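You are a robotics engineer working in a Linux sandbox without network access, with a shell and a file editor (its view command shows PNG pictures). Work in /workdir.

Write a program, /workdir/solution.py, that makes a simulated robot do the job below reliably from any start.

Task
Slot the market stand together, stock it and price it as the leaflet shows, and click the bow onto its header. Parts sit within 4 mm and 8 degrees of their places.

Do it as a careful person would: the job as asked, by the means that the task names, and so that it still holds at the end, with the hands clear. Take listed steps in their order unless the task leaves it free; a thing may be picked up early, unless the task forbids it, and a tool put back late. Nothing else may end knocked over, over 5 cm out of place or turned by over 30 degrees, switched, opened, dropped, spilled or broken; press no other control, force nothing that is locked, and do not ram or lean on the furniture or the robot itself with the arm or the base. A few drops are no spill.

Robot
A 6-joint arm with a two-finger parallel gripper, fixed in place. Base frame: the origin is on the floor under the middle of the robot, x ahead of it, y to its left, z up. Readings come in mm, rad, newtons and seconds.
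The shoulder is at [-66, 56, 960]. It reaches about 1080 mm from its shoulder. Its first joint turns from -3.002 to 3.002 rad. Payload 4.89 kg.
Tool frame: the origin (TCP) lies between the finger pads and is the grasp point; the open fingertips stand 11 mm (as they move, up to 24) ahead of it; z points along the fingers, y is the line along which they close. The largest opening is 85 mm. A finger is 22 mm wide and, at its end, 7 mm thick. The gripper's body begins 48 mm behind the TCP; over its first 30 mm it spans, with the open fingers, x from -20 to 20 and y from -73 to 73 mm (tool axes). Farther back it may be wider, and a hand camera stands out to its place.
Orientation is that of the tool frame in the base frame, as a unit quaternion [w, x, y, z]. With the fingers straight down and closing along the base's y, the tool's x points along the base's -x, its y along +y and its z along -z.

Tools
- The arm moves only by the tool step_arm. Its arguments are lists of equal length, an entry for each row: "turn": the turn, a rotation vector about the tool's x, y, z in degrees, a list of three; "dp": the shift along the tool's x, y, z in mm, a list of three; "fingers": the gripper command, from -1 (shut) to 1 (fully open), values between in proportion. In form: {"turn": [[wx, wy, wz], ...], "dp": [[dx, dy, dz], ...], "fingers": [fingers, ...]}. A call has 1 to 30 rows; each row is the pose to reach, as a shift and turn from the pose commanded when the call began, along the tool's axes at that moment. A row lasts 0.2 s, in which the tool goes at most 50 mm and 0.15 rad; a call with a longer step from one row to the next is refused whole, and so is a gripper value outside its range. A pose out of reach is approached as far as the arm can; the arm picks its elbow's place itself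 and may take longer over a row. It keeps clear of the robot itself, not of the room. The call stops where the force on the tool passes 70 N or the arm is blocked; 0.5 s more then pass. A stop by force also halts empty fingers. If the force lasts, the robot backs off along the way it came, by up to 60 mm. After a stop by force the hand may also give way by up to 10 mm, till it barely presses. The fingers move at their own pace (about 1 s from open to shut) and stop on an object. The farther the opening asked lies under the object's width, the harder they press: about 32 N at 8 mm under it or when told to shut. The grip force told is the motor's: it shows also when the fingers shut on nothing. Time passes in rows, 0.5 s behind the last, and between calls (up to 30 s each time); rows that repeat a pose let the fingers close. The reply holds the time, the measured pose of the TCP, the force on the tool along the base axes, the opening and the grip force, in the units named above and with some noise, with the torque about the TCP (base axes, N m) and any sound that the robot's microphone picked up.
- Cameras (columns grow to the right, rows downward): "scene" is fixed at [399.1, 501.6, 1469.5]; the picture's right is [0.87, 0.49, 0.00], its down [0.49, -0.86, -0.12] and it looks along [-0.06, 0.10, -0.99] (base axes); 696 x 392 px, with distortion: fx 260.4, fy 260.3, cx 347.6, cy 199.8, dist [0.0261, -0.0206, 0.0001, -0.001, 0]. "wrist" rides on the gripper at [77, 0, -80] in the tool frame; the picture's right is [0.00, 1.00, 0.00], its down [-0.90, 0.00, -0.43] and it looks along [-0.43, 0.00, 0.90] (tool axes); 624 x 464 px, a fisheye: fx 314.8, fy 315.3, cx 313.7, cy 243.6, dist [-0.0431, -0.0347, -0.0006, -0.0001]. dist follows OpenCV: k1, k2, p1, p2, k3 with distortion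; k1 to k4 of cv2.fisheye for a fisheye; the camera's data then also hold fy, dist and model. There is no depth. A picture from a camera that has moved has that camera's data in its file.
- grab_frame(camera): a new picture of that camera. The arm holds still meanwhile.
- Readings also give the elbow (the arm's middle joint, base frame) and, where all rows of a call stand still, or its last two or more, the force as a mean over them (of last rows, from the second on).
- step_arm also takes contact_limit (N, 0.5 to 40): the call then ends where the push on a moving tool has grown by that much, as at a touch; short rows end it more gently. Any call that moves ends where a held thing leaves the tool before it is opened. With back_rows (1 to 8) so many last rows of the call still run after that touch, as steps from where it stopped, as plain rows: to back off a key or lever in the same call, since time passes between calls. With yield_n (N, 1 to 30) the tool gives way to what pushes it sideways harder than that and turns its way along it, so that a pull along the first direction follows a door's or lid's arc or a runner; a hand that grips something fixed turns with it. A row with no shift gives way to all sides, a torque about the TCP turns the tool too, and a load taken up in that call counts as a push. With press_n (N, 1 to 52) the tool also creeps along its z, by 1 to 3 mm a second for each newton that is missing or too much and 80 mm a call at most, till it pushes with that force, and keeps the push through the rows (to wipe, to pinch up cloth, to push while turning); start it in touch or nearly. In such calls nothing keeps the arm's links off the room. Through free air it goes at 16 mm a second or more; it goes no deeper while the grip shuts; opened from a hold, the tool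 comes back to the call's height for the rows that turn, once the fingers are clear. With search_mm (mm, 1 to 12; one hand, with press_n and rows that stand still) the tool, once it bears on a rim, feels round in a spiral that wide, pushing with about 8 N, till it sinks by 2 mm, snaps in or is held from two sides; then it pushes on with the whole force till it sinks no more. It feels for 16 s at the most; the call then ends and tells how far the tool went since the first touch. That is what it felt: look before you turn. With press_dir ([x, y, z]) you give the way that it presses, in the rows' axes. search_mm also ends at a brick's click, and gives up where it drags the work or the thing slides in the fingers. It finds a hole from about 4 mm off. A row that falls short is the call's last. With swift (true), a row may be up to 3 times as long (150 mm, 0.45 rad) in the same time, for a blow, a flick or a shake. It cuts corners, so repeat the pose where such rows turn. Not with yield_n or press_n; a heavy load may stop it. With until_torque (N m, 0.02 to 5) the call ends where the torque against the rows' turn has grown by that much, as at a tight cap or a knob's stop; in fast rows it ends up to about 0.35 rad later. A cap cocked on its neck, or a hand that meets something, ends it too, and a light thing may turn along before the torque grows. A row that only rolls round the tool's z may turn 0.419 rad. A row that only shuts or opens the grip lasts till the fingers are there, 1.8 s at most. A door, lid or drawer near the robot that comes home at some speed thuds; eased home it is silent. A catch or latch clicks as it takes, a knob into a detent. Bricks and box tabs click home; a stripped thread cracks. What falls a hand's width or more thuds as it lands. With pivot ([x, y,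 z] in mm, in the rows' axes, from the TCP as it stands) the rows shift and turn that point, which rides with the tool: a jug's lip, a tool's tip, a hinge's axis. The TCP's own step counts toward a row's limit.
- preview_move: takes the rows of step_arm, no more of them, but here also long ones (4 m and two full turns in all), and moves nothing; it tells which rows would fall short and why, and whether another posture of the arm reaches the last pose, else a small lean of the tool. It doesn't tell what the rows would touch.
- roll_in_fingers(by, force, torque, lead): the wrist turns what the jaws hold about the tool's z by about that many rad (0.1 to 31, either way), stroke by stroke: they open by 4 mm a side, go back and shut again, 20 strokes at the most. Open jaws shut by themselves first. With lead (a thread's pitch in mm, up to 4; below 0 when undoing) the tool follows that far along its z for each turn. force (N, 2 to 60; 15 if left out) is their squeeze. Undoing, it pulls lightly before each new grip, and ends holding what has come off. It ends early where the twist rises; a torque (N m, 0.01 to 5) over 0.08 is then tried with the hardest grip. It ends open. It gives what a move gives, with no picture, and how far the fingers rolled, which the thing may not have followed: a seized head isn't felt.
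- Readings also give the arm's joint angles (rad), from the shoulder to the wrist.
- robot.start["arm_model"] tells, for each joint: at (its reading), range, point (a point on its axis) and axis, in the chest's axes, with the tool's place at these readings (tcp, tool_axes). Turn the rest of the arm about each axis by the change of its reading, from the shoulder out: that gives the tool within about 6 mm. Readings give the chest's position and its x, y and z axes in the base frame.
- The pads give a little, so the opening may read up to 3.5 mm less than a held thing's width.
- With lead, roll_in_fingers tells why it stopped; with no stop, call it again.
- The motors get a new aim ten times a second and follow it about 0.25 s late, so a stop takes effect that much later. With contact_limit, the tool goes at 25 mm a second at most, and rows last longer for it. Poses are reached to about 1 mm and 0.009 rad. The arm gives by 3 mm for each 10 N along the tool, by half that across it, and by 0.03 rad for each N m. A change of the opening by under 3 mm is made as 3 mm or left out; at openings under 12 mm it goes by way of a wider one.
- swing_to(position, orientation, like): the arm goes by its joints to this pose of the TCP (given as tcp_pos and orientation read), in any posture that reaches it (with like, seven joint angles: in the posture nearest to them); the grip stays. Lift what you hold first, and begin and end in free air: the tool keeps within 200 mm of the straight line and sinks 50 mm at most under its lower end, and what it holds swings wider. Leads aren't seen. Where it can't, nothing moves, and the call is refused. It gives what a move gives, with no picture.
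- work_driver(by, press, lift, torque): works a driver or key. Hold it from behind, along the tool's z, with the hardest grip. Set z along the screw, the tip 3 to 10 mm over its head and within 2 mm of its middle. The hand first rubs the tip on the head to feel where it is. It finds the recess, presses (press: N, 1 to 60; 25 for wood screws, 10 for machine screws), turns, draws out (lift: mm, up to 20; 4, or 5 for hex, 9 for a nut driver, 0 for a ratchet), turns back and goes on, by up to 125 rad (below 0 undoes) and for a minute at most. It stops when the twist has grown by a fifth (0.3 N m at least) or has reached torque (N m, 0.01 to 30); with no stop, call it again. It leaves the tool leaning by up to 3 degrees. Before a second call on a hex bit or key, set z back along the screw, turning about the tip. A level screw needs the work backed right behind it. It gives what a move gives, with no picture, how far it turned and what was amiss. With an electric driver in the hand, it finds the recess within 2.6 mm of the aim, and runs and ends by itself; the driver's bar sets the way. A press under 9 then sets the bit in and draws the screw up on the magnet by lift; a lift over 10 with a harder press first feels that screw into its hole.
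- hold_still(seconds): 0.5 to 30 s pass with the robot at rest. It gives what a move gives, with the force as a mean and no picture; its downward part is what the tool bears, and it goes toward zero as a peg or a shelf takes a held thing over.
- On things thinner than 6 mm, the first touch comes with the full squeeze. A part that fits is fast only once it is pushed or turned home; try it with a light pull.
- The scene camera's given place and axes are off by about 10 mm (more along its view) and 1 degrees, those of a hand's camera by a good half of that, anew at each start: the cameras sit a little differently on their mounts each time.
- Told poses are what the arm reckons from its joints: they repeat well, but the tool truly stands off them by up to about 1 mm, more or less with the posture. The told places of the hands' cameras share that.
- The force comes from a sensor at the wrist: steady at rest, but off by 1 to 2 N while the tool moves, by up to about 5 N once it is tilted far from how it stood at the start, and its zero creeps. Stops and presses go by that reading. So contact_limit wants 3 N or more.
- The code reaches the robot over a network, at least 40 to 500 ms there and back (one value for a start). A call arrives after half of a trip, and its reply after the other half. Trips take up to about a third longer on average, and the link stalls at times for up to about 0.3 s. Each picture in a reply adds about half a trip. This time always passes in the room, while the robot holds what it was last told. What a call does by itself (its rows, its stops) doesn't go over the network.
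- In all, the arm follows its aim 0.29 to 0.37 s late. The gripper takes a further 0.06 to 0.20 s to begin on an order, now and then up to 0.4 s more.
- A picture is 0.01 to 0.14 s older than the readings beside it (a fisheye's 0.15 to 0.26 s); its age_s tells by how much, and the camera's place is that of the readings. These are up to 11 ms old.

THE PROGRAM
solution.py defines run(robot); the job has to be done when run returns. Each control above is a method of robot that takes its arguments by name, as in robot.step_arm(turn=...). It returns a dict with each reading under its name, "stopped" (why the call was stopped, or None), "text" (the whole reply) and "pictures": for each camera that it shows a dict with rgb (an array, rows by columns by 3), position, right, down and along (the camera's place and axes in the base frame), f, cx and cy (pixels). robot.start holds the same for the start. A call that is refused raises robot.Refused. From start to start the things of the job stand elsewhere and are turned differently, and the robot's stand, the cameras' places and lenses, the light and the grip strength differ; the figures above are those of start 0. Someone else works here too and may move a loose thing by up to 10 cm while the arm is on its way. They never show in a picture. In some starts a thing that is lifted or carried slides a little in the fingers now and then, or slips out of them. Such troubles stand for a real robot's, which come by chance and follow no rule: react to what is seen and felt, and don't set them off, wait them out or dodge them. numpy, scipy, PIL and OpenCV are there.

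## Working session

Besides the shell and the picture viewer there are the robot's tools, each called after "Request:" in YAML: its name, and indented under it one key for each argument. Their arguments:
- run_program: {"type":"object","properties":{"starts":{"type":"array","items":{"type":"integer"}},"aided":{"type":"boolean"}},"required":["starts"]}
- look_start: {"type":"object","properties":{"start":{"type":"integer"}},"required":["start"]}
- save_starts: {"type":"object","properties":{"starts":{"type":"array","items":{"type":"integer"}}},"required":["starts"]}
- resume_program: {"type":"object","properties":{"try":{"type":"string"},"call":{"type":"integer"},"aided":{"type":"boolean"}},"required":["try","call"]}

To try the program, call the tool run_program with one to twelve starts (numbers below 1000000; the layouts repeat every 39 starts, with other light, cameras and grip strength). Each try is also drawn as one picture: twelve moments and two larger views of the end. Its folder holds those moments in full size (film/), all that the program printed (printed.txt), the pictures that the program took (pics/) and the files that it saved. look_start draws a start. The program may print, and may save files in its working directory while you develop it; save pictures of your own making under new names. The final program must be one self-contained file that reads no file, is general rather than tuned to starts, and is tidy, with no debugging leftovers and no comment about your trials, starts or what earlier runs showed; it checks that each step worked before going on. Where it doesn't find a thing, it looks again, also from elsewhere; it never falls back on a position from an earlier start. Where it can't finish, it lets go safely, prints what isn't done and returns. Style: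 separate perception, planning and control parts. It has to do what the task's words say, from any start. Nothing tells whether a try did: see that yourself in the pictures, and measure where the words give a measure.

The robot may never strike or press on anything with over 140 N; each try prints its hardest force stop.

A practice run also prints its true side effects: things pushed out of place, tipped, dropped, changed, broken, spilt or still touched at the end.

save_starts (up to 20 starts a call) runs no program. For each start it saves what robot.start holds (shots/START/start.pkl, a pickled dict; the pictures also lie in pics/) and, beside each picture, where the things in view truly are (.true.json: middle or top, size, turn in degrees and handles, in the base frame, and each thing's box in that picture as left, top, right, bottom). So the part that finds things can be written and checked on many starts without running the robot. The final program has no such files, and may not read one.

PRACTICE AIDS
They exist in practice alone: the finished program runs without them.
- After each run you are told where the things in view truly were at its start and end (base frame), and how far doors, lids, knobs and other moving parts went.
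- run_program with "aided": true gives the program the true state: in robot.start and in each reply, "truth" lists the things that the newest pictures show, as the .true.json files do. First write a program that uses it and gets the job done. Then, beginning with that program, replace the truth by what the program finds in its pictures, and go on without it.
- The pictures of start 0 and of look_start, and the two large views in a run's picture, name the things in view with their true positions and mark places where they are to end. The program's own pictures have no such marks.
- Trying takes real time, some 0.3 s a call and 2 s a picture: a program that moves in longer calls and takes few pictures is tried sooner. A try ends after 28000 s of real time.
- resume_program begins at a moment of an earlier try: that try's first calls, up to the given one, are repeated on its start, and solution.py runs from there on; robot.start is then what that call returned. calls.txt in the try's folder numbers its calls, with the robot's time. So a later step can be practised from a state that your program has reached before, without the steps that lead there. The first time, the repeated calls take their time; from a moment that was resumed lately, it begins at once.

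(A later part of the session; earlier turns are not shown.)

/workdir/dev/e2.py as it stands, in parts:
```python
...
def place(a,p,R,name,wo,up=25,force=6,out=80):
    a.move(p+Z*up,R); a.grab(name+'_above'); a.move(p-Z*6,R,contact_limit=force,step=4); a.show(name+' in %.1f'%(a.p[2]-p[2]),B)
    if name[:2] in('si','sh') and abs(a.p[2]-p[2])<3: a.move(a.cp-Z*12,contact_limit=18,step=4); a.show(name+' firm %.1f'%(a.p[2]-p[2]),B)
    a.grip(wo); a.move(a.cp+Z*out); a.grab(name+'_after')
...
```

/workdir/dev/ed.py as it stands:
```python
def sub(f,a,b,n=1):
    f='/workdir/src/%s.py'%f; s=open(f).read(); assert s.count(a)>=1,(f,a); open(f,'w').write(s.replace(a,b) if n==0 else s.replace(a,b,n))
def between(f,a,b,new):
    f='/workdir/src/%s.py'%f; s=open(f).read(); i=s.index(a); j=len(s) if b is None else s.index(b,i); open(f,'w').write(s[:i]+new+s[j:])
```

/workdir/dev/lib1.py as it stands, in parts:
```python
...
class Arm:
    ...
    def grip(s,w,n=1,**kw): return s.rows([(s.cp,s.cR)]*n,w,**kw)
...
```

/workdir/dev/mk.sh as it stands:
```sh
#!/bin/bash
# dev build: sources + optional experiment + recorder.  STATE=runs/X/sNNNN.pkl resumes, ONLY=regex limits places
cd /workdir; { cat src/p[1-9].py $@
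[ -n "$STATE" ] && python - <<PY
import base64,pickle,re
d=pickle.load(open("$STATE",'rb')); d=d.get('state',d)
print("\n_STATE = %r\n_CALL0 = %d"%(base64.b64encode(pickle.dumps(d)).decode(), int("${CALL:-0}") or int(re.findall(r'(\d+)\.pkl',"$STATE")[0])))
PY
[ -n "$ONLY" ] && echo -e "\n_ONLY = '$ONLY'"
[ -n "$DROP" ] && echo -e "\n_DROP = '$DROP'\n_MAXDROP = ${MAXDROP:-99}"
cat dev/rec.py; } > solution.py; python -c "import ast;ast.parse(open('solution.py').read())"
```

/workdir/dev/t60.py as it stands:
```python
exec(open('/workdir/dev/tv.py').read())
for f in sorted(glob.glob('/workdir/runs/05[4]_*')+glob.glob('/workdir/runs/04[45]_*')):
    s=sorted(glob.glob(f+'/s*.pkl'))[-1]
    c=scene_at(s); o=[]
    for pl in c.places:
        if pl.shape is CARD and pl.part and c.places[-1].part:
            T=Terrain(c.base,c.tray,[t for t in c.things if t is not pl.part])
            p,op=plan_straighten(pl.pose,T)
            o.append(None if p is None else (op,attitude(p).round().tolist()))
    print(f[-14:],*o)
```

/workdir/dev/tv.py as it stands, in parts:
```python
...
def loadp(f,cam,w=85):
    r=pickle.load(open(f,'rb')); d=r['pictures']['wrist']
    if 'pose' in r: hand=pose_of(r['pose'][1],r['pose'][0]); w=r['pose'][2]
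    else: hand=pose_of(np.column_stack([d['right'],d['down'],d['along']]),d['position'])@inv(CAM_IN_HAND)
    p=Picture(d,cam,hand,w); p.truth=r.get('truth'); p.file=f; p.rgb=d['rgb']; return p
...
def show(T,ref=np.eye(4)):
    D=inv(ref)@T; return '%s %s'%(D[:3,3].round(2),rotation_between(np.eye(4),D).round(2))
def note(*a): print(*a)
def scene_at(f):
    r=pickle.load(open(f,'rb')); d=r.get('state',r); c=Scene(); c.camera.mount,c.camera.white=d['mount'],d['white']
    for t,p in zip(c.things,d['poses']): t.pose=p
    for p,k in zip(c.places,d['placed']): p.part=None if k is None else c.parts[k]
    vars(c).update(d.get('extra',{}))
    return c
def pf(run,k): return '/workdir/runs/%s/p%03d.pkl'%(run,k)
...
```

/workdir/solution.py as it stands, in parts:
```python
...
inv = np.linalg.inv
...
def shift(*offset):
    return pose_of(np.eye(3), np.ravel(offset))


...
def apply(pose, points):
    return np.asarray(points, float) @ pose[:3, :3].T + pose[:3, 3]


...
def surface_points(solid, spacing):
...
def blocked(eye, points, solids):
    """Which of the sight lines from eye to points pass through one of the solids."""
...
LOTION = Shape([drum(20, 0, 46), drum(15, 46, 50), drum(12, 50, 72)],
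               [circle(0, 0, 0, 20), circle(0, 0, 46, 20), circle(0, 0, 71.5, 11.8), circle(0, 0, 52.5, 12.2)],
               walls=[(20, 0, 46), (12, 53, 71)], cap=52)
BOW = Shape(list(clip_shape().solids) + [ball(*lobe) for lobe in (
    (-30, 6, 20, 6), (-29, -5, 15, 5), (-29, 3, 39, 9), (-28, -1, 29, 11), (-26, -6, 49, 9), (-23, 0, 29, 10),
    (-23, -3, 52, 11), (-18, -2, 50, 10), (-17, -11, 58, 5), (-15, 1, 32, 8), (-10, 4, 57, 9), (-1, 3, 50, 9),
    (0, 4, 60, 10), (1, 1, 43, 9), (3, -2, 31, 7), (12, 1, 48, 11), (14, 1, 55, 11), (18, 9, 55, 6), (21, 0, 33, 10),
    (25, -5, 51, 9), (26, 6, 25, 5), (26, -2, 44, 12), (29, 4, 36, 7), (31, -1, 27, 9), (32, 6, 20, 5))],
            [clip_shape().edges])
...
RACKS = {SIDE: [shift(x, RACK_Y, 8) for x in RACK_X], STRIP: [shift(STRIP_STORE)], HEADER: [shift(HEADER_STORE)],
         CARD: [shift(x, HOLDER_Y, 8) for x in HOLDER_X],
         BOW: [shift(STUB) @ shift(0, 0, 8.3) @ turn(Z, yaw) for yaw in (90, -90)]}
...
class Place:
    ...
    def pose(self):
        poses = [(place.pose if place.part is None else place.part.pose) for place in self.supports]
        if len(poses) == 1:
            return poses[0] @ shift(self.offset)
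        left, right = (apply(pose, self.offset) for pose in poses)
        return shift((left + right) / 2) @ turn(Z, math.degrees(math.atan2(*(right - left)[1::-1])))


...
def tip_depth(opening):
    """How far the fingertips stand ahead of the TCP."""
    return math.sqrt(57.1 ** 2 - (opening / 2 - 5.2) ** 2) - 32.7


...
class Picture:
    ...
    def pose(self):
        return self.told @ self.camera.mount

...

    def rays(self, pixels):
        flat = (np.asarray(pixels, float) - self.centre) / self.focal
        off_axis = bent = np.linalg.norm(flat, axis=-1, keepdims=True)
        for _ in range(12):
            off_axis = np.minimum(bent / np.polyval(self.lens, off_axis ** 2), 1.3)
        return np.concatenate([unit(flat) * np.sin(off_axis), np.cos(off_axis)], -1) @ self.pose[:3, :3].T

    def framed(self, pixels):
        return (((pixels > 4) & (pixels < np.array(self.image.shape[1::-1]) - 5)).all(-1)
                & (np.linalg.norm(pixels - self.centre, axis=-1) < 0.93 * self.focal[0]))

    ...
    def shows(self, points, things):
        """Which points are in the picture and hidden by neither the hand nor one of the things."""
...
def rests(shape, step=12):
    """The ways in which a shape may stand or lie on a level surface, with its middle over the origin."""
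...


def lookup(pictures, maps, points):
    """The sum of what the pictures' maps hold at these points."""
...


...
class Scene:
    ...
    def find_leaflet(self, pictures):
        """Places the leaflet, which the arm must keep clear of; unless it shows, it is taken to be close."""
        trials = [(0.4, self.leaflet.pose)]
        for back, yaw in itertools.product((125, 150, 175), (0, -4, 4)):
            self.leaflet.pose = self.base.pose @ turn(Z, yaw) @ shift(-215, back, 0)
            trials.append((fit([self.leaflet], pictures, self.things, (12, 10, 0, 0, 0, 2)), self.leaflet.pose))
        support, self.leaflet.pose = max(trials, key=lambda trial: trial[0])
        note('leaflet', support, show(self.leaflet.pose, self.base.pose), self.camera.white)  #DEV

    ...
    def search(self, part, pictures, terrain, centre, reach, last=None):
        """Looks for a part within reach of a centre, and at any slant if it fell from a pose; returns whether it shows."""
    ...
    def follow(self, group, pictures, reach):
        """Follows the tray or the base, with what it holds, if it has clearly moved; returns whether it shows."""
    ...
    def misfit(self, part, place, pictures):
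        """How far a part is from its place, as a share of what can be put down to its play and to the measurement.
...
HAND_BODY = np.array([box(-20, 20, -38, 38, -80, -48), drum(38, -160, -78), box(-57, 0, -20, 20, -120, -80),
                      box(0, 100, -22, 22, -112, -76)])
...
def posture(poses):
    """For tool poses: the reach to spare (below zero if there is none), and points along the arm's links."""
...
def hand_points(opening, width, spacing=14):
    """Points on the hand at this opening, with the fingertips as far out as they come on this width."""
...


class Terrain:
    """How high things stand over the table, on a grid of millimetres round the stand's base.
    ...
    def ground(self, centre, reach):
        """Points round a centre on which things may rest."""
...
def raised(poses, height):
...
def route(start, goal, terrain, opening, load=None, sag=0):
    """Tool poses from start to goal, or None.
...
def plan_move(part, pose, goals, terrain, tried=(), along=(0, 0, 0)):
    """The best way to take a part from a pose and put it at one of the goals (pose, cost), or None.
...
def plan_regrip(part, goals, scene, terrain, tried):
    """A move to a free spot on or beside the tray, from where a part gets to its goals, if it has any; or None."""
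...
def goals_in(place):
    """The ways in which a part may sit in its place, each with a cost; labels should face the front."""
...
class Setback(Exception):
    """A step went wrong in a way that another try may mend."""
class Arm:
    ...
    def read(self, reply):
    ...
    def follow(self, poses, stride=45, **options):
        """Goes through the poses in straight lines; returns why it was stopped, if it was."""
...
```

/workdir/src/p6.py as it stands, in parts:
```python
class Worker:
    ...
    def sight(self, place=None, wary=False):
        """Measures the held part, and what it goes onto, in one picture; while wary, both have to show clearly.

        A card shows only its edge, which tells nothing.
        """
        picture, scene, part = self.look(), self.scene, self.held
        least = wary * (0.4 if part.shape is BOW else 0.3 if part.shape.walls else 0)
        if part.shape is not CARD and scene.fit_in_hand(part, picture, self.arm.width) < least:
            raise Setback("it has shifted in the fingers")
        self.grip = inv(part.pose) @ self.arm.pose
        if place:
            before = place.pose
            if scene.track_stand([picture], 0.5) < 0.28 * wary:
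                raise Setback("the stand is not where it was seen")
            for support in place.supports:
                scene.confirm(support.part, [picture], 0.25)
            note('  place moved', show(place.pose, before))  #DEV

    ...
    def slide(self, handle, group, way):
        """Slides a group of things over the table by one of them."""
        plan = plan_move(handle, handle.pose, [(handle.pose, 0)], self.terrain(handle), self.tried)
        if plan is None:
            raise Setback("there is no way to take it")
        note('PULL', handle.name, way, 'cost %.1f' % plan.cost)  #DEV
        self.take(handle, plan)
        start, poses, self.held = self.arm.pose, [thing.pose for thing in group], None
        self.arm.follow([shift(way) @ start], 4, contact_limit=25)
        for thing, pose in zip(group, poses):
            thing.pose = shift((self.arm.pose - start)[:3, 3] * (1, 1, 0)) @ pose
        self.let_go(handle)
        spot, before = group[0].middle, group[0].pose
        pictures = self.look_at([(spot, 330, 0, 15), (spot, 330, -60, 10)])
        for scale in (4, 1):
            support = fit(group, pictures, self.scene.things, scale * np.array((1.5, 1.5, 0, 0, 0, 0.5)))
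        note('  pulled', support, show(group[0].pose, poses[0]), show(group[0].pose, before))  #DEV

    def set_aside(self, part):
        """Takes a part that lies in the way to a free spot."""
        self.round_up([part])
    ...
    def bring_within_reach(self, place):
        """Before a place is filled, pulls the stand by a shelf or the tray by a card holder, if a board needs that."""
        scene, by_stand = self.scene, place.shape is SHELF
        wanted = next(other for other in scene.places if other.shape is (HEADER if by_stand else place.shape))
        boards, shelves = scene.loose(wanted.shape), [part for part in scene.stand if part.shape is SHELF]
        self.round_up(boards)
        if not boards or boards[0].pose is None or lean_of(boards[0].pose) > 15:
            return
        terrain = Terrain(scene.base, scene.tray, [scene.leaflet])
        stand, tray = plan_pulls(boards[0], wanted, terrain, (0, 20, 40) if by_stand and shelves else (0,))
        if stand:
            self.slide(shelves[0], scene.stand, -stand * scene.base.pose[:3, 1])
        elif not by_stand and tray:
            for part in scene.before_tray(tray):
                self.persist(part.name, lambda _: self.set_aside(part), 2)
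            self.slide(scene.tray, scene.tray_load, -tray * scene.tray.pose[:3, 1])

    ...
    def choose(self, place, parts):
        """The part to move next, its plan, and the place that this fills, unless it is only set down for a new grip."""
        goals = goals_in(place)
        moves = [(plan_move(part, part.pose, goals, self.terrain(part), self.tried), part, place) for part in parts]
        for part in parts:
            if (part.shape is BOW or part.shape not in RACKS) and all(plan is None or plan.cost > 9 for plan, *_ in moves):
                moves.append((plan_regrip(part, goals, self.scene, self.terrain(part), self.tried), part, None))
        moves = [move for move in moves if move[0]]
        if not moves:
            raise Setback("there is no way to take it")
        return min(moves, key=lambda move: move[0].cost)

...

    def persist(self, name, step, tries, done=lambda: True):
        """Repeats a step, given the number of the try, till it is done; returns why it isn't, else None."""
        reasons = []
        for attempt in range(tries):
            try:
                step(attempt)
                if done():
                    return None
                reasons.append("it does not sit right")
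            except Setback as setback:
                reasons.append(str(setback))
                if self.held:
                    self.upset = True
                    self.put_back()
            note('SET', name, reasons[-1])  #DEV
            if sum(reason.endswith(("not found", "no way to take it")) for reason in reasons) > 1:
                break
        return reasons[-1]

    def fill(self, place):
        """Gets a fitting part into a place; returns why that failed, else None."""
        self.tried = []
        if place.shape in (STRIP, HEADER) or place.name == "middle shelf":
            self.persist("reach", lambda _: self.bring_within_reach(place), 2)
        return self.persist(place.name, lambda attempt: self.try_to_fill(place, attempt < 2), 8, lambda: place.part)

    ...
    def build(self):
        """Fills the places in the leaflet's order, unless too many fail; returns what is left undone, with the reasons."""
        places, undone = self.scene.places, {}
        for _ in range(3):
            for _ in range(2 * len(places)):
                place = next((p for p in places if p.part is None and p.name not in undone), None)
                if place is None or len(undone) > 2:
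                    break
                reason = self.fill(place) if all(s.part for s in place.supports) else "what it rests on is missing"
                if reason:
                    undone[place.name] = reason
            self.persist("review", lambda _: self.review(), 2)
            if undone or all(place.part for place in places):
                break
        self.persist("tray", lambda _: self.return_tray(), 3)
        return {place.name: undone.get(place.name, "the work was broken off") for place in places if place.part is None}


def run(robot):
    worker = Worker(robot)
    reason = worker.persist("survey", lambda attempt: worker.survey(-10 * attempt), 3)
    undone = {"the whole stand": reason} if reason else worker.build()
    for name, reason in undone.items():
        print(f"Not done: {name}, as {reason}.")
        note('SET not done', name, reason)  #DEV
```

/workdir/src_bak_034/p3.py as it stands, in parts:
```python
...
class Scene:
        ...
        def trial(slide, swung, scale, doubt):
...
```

```bash
cd /workdir; ALL=1 W=200 python dev/sum.py 059_start6439 | sed 's/ R:.*//'; cut -c1-150 runs/059_start6439/steps.txt | sed 's/  */ /g' | sed -n 12,34p
```

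```text
== 059_start6439
blue lotion c0.0 [0 0 27] 0 54.0 [0 -0 6] g40.0
   SET blue lotion it has slid down to its cap
blue lotion c0.0 [0 0 27] 0 54.0 [0 -0 -4] g39.7 |1.2 f1.2
490 706.1 rows 1 [-0. -0. -6.5] [ 0. -0. 0.] -1.0 -> [548.7, 512.0, 840.0] [-0.5, 0.1, -0.1] [-0.03, -0.08, 0.0] 39.7 1.0 [0.62, 0.67, 0.0, 1.47,
491 707.7 rows 4 [ 2.3 34.4 -12. ] [ 0. -0. 0.2] -1.0 -> [517.4, 524.2, 852.2] [0.5, -0.6, -0.8] [-0.18, -0.2, 0.02] 24.8 37.6 [0.66, 0.63, 0.0
492 709.0 rows 3 [ -0. -0. -34.1] [ 0. -0. 0.] -1.0 -> [516.9, 525.0, 886.0] [-0.4, 0.2, 0.3] [-0.03, -0.06, -0.01] 24.8 38.0 [0.66, 0.59, 0.0, 
493 710.4 rows 3 [ -1.3 -22.9 0. ] [-0. -0.2 -0.2] -1.0 -> [537.8, 516.0, 885.8] [-0.5, 0.8, 0.1] [-0.13, -0.07, 0.01] 24.8 37.3 [0.63, 0.61, 0.0
494 711.5 rows 2 [ -0.6 -11.5 12. ] [-0. -0.1 -0.1] -1.0 -> [548.7, 511.8, 874.1] [-1.0, 0.5, -0.5] [-0.07, -0.17, 0.01] 24.8 37.9 [0.62, 0.63, 0.
495 712.4 rows 1 [ 0. -0. 4.] [ 0. 0. -0.] -1.0 {'contact_limit': 8} -> [548.8, 512.1, 869.9] [-0.5, 0.0, 0.4] [-0.01, -0.06, 0.0] 24.8 37.9 [0.62,
496 715.0 rows 9 [ 0.2 -0. 32.2] [0. 0. 0.] -1.0 {'contact_limit': 4} -> [548.6, 512.1, 844.1] [-0.4, 0.3, 0.9] [-0.02, -0.08, 0.02] 24.8 38.0 stoppe
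497 716.3 rows 1 [-0. 0. 0.] [0. 0. 0.] -0.25 -> [548.6, 512.1, 844.1] [-0.7, 0.1, 0.9] [-0.02, -0.11, 0.02] 31.6 0.0 [0.62, 0.66, 0.0, 1.46, 2.13
498 717.4 rows 2 [ -0. -0. -20.] [0. 0. 0.] -0.25 -> [549.1, 512.2, 864.5] [0.0, -0.1, 0.4] [0.02, -0.01, 0.0] 31.6 0.1 [0.62, 0.64, 0.0, 1.45, 2.0
499 719.5 rows 6 [ 8. 3.1 -142.1] [-0.1 0.6 22. ] -0.25 -> [542.0, 505.0, 1006.3] [-0.3, 0.6, -0.1] [-0.09, -0.04, 0.0] 31.6 0.0 [0.62, 0.5, 
500 721.4 rows 1 [-0. 0. 0.] [0. 0. 0.] 1.0 -> [542.0, 504.9, 1006.3] [-0.7, 0.6, 0.1] [-0.09, -0.1, 0.01] 84.9 0.1 [0.62, 0.5, 0.0, 1.29, 1.78, 1
501 722.3 rows 1 [-0. 0. 0.] [-0. -0. -0.] 1.0 -> [542.0, 504.9, 1006.3] [-0.6, 0.5, 0.3] [-0.07, -0.08, 0.01] 84.9 0.0 [0.62, 0.5, 0.0, 1.29, 1.7
502 723.2 rows 1 [0. 0. 0.] [0. 0. 0.] 1.0 -> [542.0, 504.9, 1006.3] [-0.1, 0.4, -0.1] [-0.06, -0.01, 0.0] 84.9 0.0 [0.62, 0.5, 0.0, 1.29, 1.78, 1.5
504 726.0 rows 9 [-23.2 -40. 3.8] [-9.2 9.5 49.7] 1.0 -> [586.9, 491.9, 1002.2] [-1.2, 0.6, 1.2] [-0.09, -0.24, 0.01] 84.9 0.0 [0.5, 0.61, 0.0, 
505 727.0 rows 1 [0. 0. 0.] [-0. 0. -0.] 1.0 -> [586.8, 491.9, 1002.2] [-1.4, 0.3, 0.9] [-0.05, -0.26, 0.0] 84.9 0.1 [0.5, 0.61, 0.0, 1.11, 1.58, 1
506 727.9 rows 1 [-0. 0. 0.] [0. 0. 0.] 1.0 -> [586.8, 491.9, 1002.2] [-1.6, 0.3, 0.8] [-0.05, -0.28, -0.01] 84.9 0.0 [0.5, 0.61, 0.0, 1.11, 1.58,
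508 732.1 rows 16 [114.9 -29.2 73. ] [ 26. -33.9 -94. ] 1.0 -> [456.1, 481.9, 953.8] [0.2, 2.1, 0.1] [-0.3, 0.0, -0.13] 84.9 0.1 [0.74, 0.28, 0.0,
509 733.0 rows 1 [0. 0. 0.] [ 0. -0. -0.] 1.0 -> [456.2, 482.0, 953.7] [0.5, 2.1, 0.2] [-0.3, 0.05, -0.12] 84.9 0.0 [0.74, 0.28, 0.0, 1.95, 2.67, 1.
510 734.0 rows 1 [0. 0. 0.] [0. 0. 0.] 1.0 -> [456.2, 482.0, 953.7] [0.5, 2.3, 0.2] [-0.33, 0.04, -0.14] 84.9 0.1 [0.74, 0.28, 0.0, 1.95, 2.67, 1.77
512 737.9 rows 11 [-51.3 -97.8 82. ] [-25.6 28.1 43.6] 1.0 -> [579.2, 539.5, 930.5] [-0.8, 0.0, 0.6] [0.02, -0.12, 0.02] 84.9 0.0 [0.63, 0.78, 0.
513 738.8 rows 1 [-0. -0. 0.] [ 0. 0. -0.] 1.0 -> [579.1, 539.6, 930.5] [-0.9, 0.0, 0.8] [0.0, -0.14, 0.03] 84.9 0.0 [0.63, 0.78, 0.0, 0.99, 1.58,
514 739.7 rows 1 [ 0. -0. 0.] [0. 0. 0.] 1.0 -> [579.1, 539.6, 930.5] [-0.8, 0.1, 0.9] [-0.01, -0.14, 0.03] 84.9 0.0 [0.63, 0.78, 0.0, 0.99, 1.58, 
516 741.9 rows 6 [ 8.7 43.7 6.6] [20.1 -5. 6.5] 1.0 -> [542.2, 565.1, 925.9] [0.1, -0.2, -1.5] [-0.06, 0.02, 0.03] 84.9 0.0 [0.79, 0.76, 0.0, 1.0
```

```bash
cd /workdir; for d in runs/054* runs/05[5-9]*; do echo $d $(stat -c %y $d/film.png | cut -c12-19) $(stat -c %y $d/log.txt | cut -c12-19); done; uptime
```

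```text
runs/054_start6032 00:00:00 00:49:59
runs/054_start6072 00:00:00 00:50:56
runs/054_start6112 00:00:00 00:44:44
runs/054_start6152 00:00:00 00:44:09
runs/054_start6192 00:00:00 00:55:33
runs/054_start6235 00:00:00 01:04:56
runs/054_start6278 00:00:00 00:50:40
runs/054_start6279 00:00:00 00:58:06
runs/054_start6319 00:00:00 01:02:04
runs/054_start6359 00:00:00 00:49:41
runs/054_start6399 00:00:00 00:51:08
runs/054_start6439 00:00:00 01:12:50
runs/055_start6072 00:00:00 02:00:13
runs/056_start6192 00:00:00 03:39:12
runs/057_start6319 00:00:00 04:19:24
runs/058_start6319 00:00:00 04:49:20
runs/059_start6439 00:00:00 05:07:52
 05:33:32 up 1 day, 20:08,  0 users,  load average: 0.01, 0.01, 0.00
```

```bash
cd /workdir; cat > dev/final.sh <<'E'
#!/bin/bash
# clean build: sources without the development lines
cd /workdir; cat src/p[1-9].py | grep -v '#DEV' | python -c "
import sys; open('solution.py','w').write(sys.stdin.read().rstrip()+'\n')"
python -c "import ast;ast.parse(open('/workdir/solution.py').read())"
E
chmod +x dev/final.sh; dev/final.sh; awk 'length>120{print FILENAME":"FNR": "$0}' solution.py; python -m pyflakes solution.py 2>&1 | head; python - <<'E'
import ast
t=ast.parse(open('/workdir/solution.py').read())
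for f in ast.walk(t):
    if isinstance(f,ast.FunctionDef):
        st={n.id for n in ast.walk(f) if isinstance(n,ast.Name) and isinstance(n.ctx,ast.Store)}|{a.arg for a in f.args.args}
        ld={n.id for n in ast.walk(f) if isinstance(n,ast.Name) and isinstance(n.ctx,ast.Load)}
        if st-ld-{'_','self'}: print(f.name, st-ld-{'_','self'})
src=open('/workdir/solution.py').read()
import re
for n in {f.name for f in ast.walk(t) if isinstance(f,(ast.FunctionDef,ast.ClassDef))}|{n.id for s in t.body for n in ast.walk(s) if isinstance(s,ast.Assign) and isinstance(n,ast.Name) and isinstance(n.ctx,ast.Store)}|{n.attr for n in ast.walk(t) if isinstance(n,ast.Attribute) and isinstance(n.ctx,ast.Store)}:
    if len(re.findall(r'\b%s\b'%n,src))<2: print('unused',n)
E
```

```text
solution.py:211:             edges = edges[~blocked(eye + grazed, edges[:, :3], self.solids) & ~blocked(eye - grazed, edges[:, :3], self.solids)]
solution.py:736:     ground = ground[np.argsort(-lookup(pictures, maps, ground[:, None] + np.outer((0.5, 1, 1.5), lift * Z)).sum(1))[:400]]
solution.py:776:     """Tries poses for a thing and keeps the one that explains the pictures best, with the share of its outline found."""
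solution.py:912:         """Looks for a part within reach of a centre, and at any slant if it fell from a pose; returns whether it shows."""
solution.py:1078:     return np.vstack([surface_points(solid, 6) for solid in fingers[:4]] + [surface_points(solid, spacing) for solid in fingers[4:]]
solution.py:1178:     points = np.vstack([hand_points(int(opening), int(opening)), np.linspace(-Y, Y, 7) * opening / 2 + tip_depth(opening) * Z])
solution.py:1231:     STRIP: Handling(plate_pinch(6, [(23, 0), (25, 0.5), (27, 1.5), (28, 2.5)], [(x, (x / 25) ** 2) for x in range(-27, 28, 9)]),
solution.py:1310:         spare = np.min([posture(tools)[0] for tools in (pick, raised(pick, 45), put, raised(put, handling.entry + 10))], 0)
solution.py:1339:     spots = apply(scene.tray.pose, [(x, y, 8 * (x < 150)) for x in (*range(-60, 121, 10), 195) for y in range(-100, 91, 10)])
solution.py:1445:                                         fingers=[float(np.clip(self.opening / 42.5 - 1, -1, 1))] * len(poses), **options)
solution.py:1501:             self.grip, self.gripped = shift(Z * (60 - self.grip[2, 3] - tip_depth(width) * self.grip[2, 2])) @ self.grip, width
solution.py:1978:             if (part.shape is BOW or part.shape not in RACKS) and all(plan is None or plan.cost > 9 for plan, *_ in moves):
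solution.py:2054:         """Fills the places in the leaflet's order, unless too many fail; returns what is left undone, with the reasons."""
python3.13: No module named pyflakes
find_leaflet {'support'}
sight {'before'}
slide {'support', 'before'}
persist {'name'}
unused run
unused rays
```

```bash
cd /workdir; grep -h "pulled" runs/04[045]_*/log.txt runs/054*/log.txt | awk '{printf "%.2f ", $2}'; echo; python - <<'E'
exec(open('/workdir/dev/ed.py').read())
sub('p2','''            edges = edges[~blocked(eye + grazed, edges[:, :3], self.solids) & ~blocked(eye - grazed, edges[:, :3], self.solids)]
''','''            for moved in (eye + grazed, eye - grazed):
                edges = edges[~blocked(moved, edges[:, :3], self.solids)]
''')
between('p3','    def rays(self, pixels):','    def framed(','')
sub('p3','''    ground = ground[np.argsort(-lookup(pictures, maps, ground[:, None] + np.outer((0.5, 1, 1.5), lift * Z)).sum(1))[:400]]
    poses = np.array([shift(spot) for spot in ground]) @ rests(shape)[:, None]
''','''    promise = lookup(pictures, maps, ground[:, None] + np.outer((0.5, 1, 1.5), lift * Z)).sum(1)
    poses = np.array([shift(spot) for spot in ground[np.argsort(-promise)[:400]]]) @ rests(shape)[:, None]
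''')
sub('p3','Tries poses for a thing and keeps the one that explains the pictures best, with the share of its outline found.','Tries poses for a thing; keeps the one that explains the pictures best, and the share of its outline found.')
sub('p3','Looks for a part within reach of a centre, and at any slant if it fell from a pose; returns whether it shows.','Looks for a part round a centre, and at any slant if it fell from a last pose; returns whether it shows.')
sub('p3','''        support, self.leaflet.pose = max(trials, key=lambda trial: trial[0])
        note('leaflet', support, show''','''        self.leaflet.pose = max(trials, key=lambda trial: trial[0])[1]
        note('leaflet', max(t[0] for t in trials), show''')
sub('p4','''    return np.vstack([surface_points(solid, 6) for solid in fingers[:4]] + [surface_points(solid, spacing) for solid in fingers[4:]]
                     + [surface_points(solid, 14) for solid in HAND_BODY])
''','''    groups = (fingers[:4], 6), (fingers[4:], spacing), (HAND_BODY, 14)
    return np.vstack([surface_points(solid, step) for solids, step in groups for solid in solids])
''')
sub('p4','''    points = np.vstack([hand_points(int(opening), int(opening)), np.linspace(-Y, Y, 7) * opening / 2 + tip_depth(opening) * Z])
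''','''    between_tips = np.linspace(-Y, Y, 7) * opening / 2 + tip_depth(opening) * Z
    points = np.vstack([hand_points(int(opening), int(opening)), between_tips])
''')
sub('p4','''[(23, 0), (25, 0.5), (27, 1.5), (28, 2.5)], [(x, (x / 25) ** 2) for x in range(-27, 28, 9)]),
                    6, 19, 3.5, 15),''','''[(23, 0), (25, 0.5), (27, 1.5), (28, 2.5)],
                                [(x, (x / 25) ** 2) for x in range(-27, 28, 9)]), 6, 19, 3.5, 15),''')
sub('p4','''        spare = np.min([posture(tools)[0] for tools in (pick, raised(pick, 45), put, raised(put, handling.entry + 10))], 0)
''','''        spare = posture(np.array([pick, raised(pick, 45), put, raised(put, handling.entry + 10)]))[0].min(0)
''')
sub('p4','''    spots = apply(scene.tray.pose, [(x, y, 8 * (x < 150)) for x in (*range(-60, 121, 10), 195) for y in range(-100, 91, 10)])
''','''    spots = apply(scene.tray.pose, [(x, y, 8 * (x < 150))
                                    for x in (*range(-60, 121, 10), 195) for y in range(-100, 91, 10)])
''')
sub('p5','''        try:
            reply''','''        fingers = float(np.clip(self.opening / 42.5 - 1, -1, 1))
        try:
            reply''')
sub('p5','fingers=[float(np.clip(self.opening / 42.5 - 1, -1, 1))] * len(poses)','fingers=[fingers] * len(poses)')
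sub('p6','''            self.grip, self.gripped = shift(Z * (60 - self.grip[2, 3] - tip_depth(width) * self.grip[2, 2])) @ self.grip, width
''','''            tips = apply(self.grip, tip_depth(width) * Z)
            self.grip, self.gripped = raised(self.grip, LOTION.cap + 8 - tips[2]), width
''')
sub('p6','''        for part in parts:
            if (part.shape is BOW or part.shape not in RACKS) and all(plan is None or plan.cost > 9 for plan, *_ in moves):
''','''        for part in parts if place.shape is BOW or place.shape not in RACKS else ():
            if all(plan is None or plan.cost > 9 for plan, *_ in moves):
''')
sub('p6','Fills the places in the leaflet\'s order, unless too many fail; returns what is left undone, with the reasons.','Fills the places in the leaflet\'s order, unless too many fail; returns what is left undone, and why.')
sub('p6','''            before = place.pose
''','''            before = place.pose  #DEV
''')
sub('p6','''        spot, before = group[0].middle, group[0].pose
''','''        spot = group[0].middle
        before = group[0].pose  #DEV
''')
sub('p6','''show(group[0].pose, before))  #DEV
''','''show(group[0].pose, before))  #DEV
        if support < 0.25 and not self.scene.follow(group, pictures, 60):
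            raise Setback("it is not where it was slid to")
''')
sub('p6','def persist(self, name, step,','def persist(self, step,')
sub('p6',"note('SET', name, reasons[-1])","note('SET', reasons[-1])")
sub('p6','self.persist(part.name, lambda','self.persist(lambda')
sub('p6','self.persist("reach", lambda','self.persist(lambda')
sub('p6','self.persist(place.name, lambda','self.persist(lambda')
sub('p6','self.persist("review", lambda','self.persist(lambda')
sub('p6','self.persist("tray", lambda','self.persist(lambda')
sub('p6','worker.persist("survey", lambda','worker.persist(lambda')
E
grep -n "persist(" src/p6.py; dev/final.sh;  awk 'length>120{print FILENAME":"FNR": "$0}' solution.py; python dev/t60.py | head -3; cat > dev/t63.py <<'E'
exec(open('/workdir/dev/tv.py').read())
c=scene_at('/workdir/runs/054_start6439/s0475.pkl')
for name in ('blue lotion','header','bow'):
    pl=[p for p in c.places if p.name==name][0]; part=[p for p in c.parts if p.name==name][0]
    T=Terrain(c.base,c.tray,[t for t in c.things if t is not part])
    p=plan_move(part,part.pose,goals_in(pl),T); print(name,p.cost)
    r=route(raised(part.pose@p.grip,16),raised(p.goal@p.grip,30),T,p.width,apply(inv(p.grip),part.shape.skin),14); print(len(r))
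print(plan_regrip(part,goals_in(pl),c,T,[]).cost)
pics=[loadp(pf('054_start6439',k),c.camera) for k in (3,4,5)]
part=[p for p in c.parts if p.name=='pink lotion'][0]; part.pose=None
print(c.search(part,pics,Terrain(c.base,c.tray,[]),c.tray.middle,260))
# the lotion that was scored zero
c=scene_at(pf('054_start6235',143))
import re
L=open('/workdir/runs/054_start6235/log.txt').read().split('\n')
k=[int(re.findall(r'pic (\d+)',l)[0]) for l in L[:506] if ' pic ' in l][-1]
c=scene_at(pf('054_start6235',k)); pl=[p for p in c.places if p.name=='pink lotion'][0]
print(c.misfit(pl.part,pl,[loadp(pf('054_start6235',k),c.camera)]))
E
python dev/t63.py 2>&1 | tail -12; dev/mk.sh
```

```text
0.73 0.79 0.63 0.66 0.76 0.80 0.67 0.64 0.70 0.69 0.84 0.61 0.73 0.55 0.69 0.66 0.74 0.76 0.74 0.72 0.60 0.72 0.70 
453:                self.persist(lambda _: self.set_aside(part), 2)
554:    def persist(self, step, tries, done=lambda: True):
577:            self.persist(lambda _: self.bring_within_reach(place), 2)
578:        return self.persist(lambda attempt: self.try_to_fill(place, attempt < 2), 8, lambda: place.part)
608:            self.persist(lambda _: self.review(), 2)
611:        self.persist(lambda _: self.return_tray(), 3)
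617:    reason = worker.persist(lambda attempt: worker.survey(-10 * attempt), 3)
/044_start5101 (0, [-0.0, -0.0, 94.0]) (0, [-0.0, -0.0, 94.0]) (4, [15.0, -1.0, 94.0])
/044_start5126
/044_start5148 (0, [-0.0, -0.0, 94.0]) (0, [-0.0, -0.0, 93.0]) (4, [15.0, -1.0, 93.0])
blue lotion 0.0016453504642953557
36
header 0.49022782808115595
32
bow 5.565795143719443
58
5.409937684437783
  search pink lotion 0.64 0.71 [22.33 58.29  0.  ] [ 0.    0.   44.83]
True
  misfit pink lotion 0.49 0.74 [-1.45  0.4   0.68] [0.29 0.35 0.01]
0.2843557784506624
```

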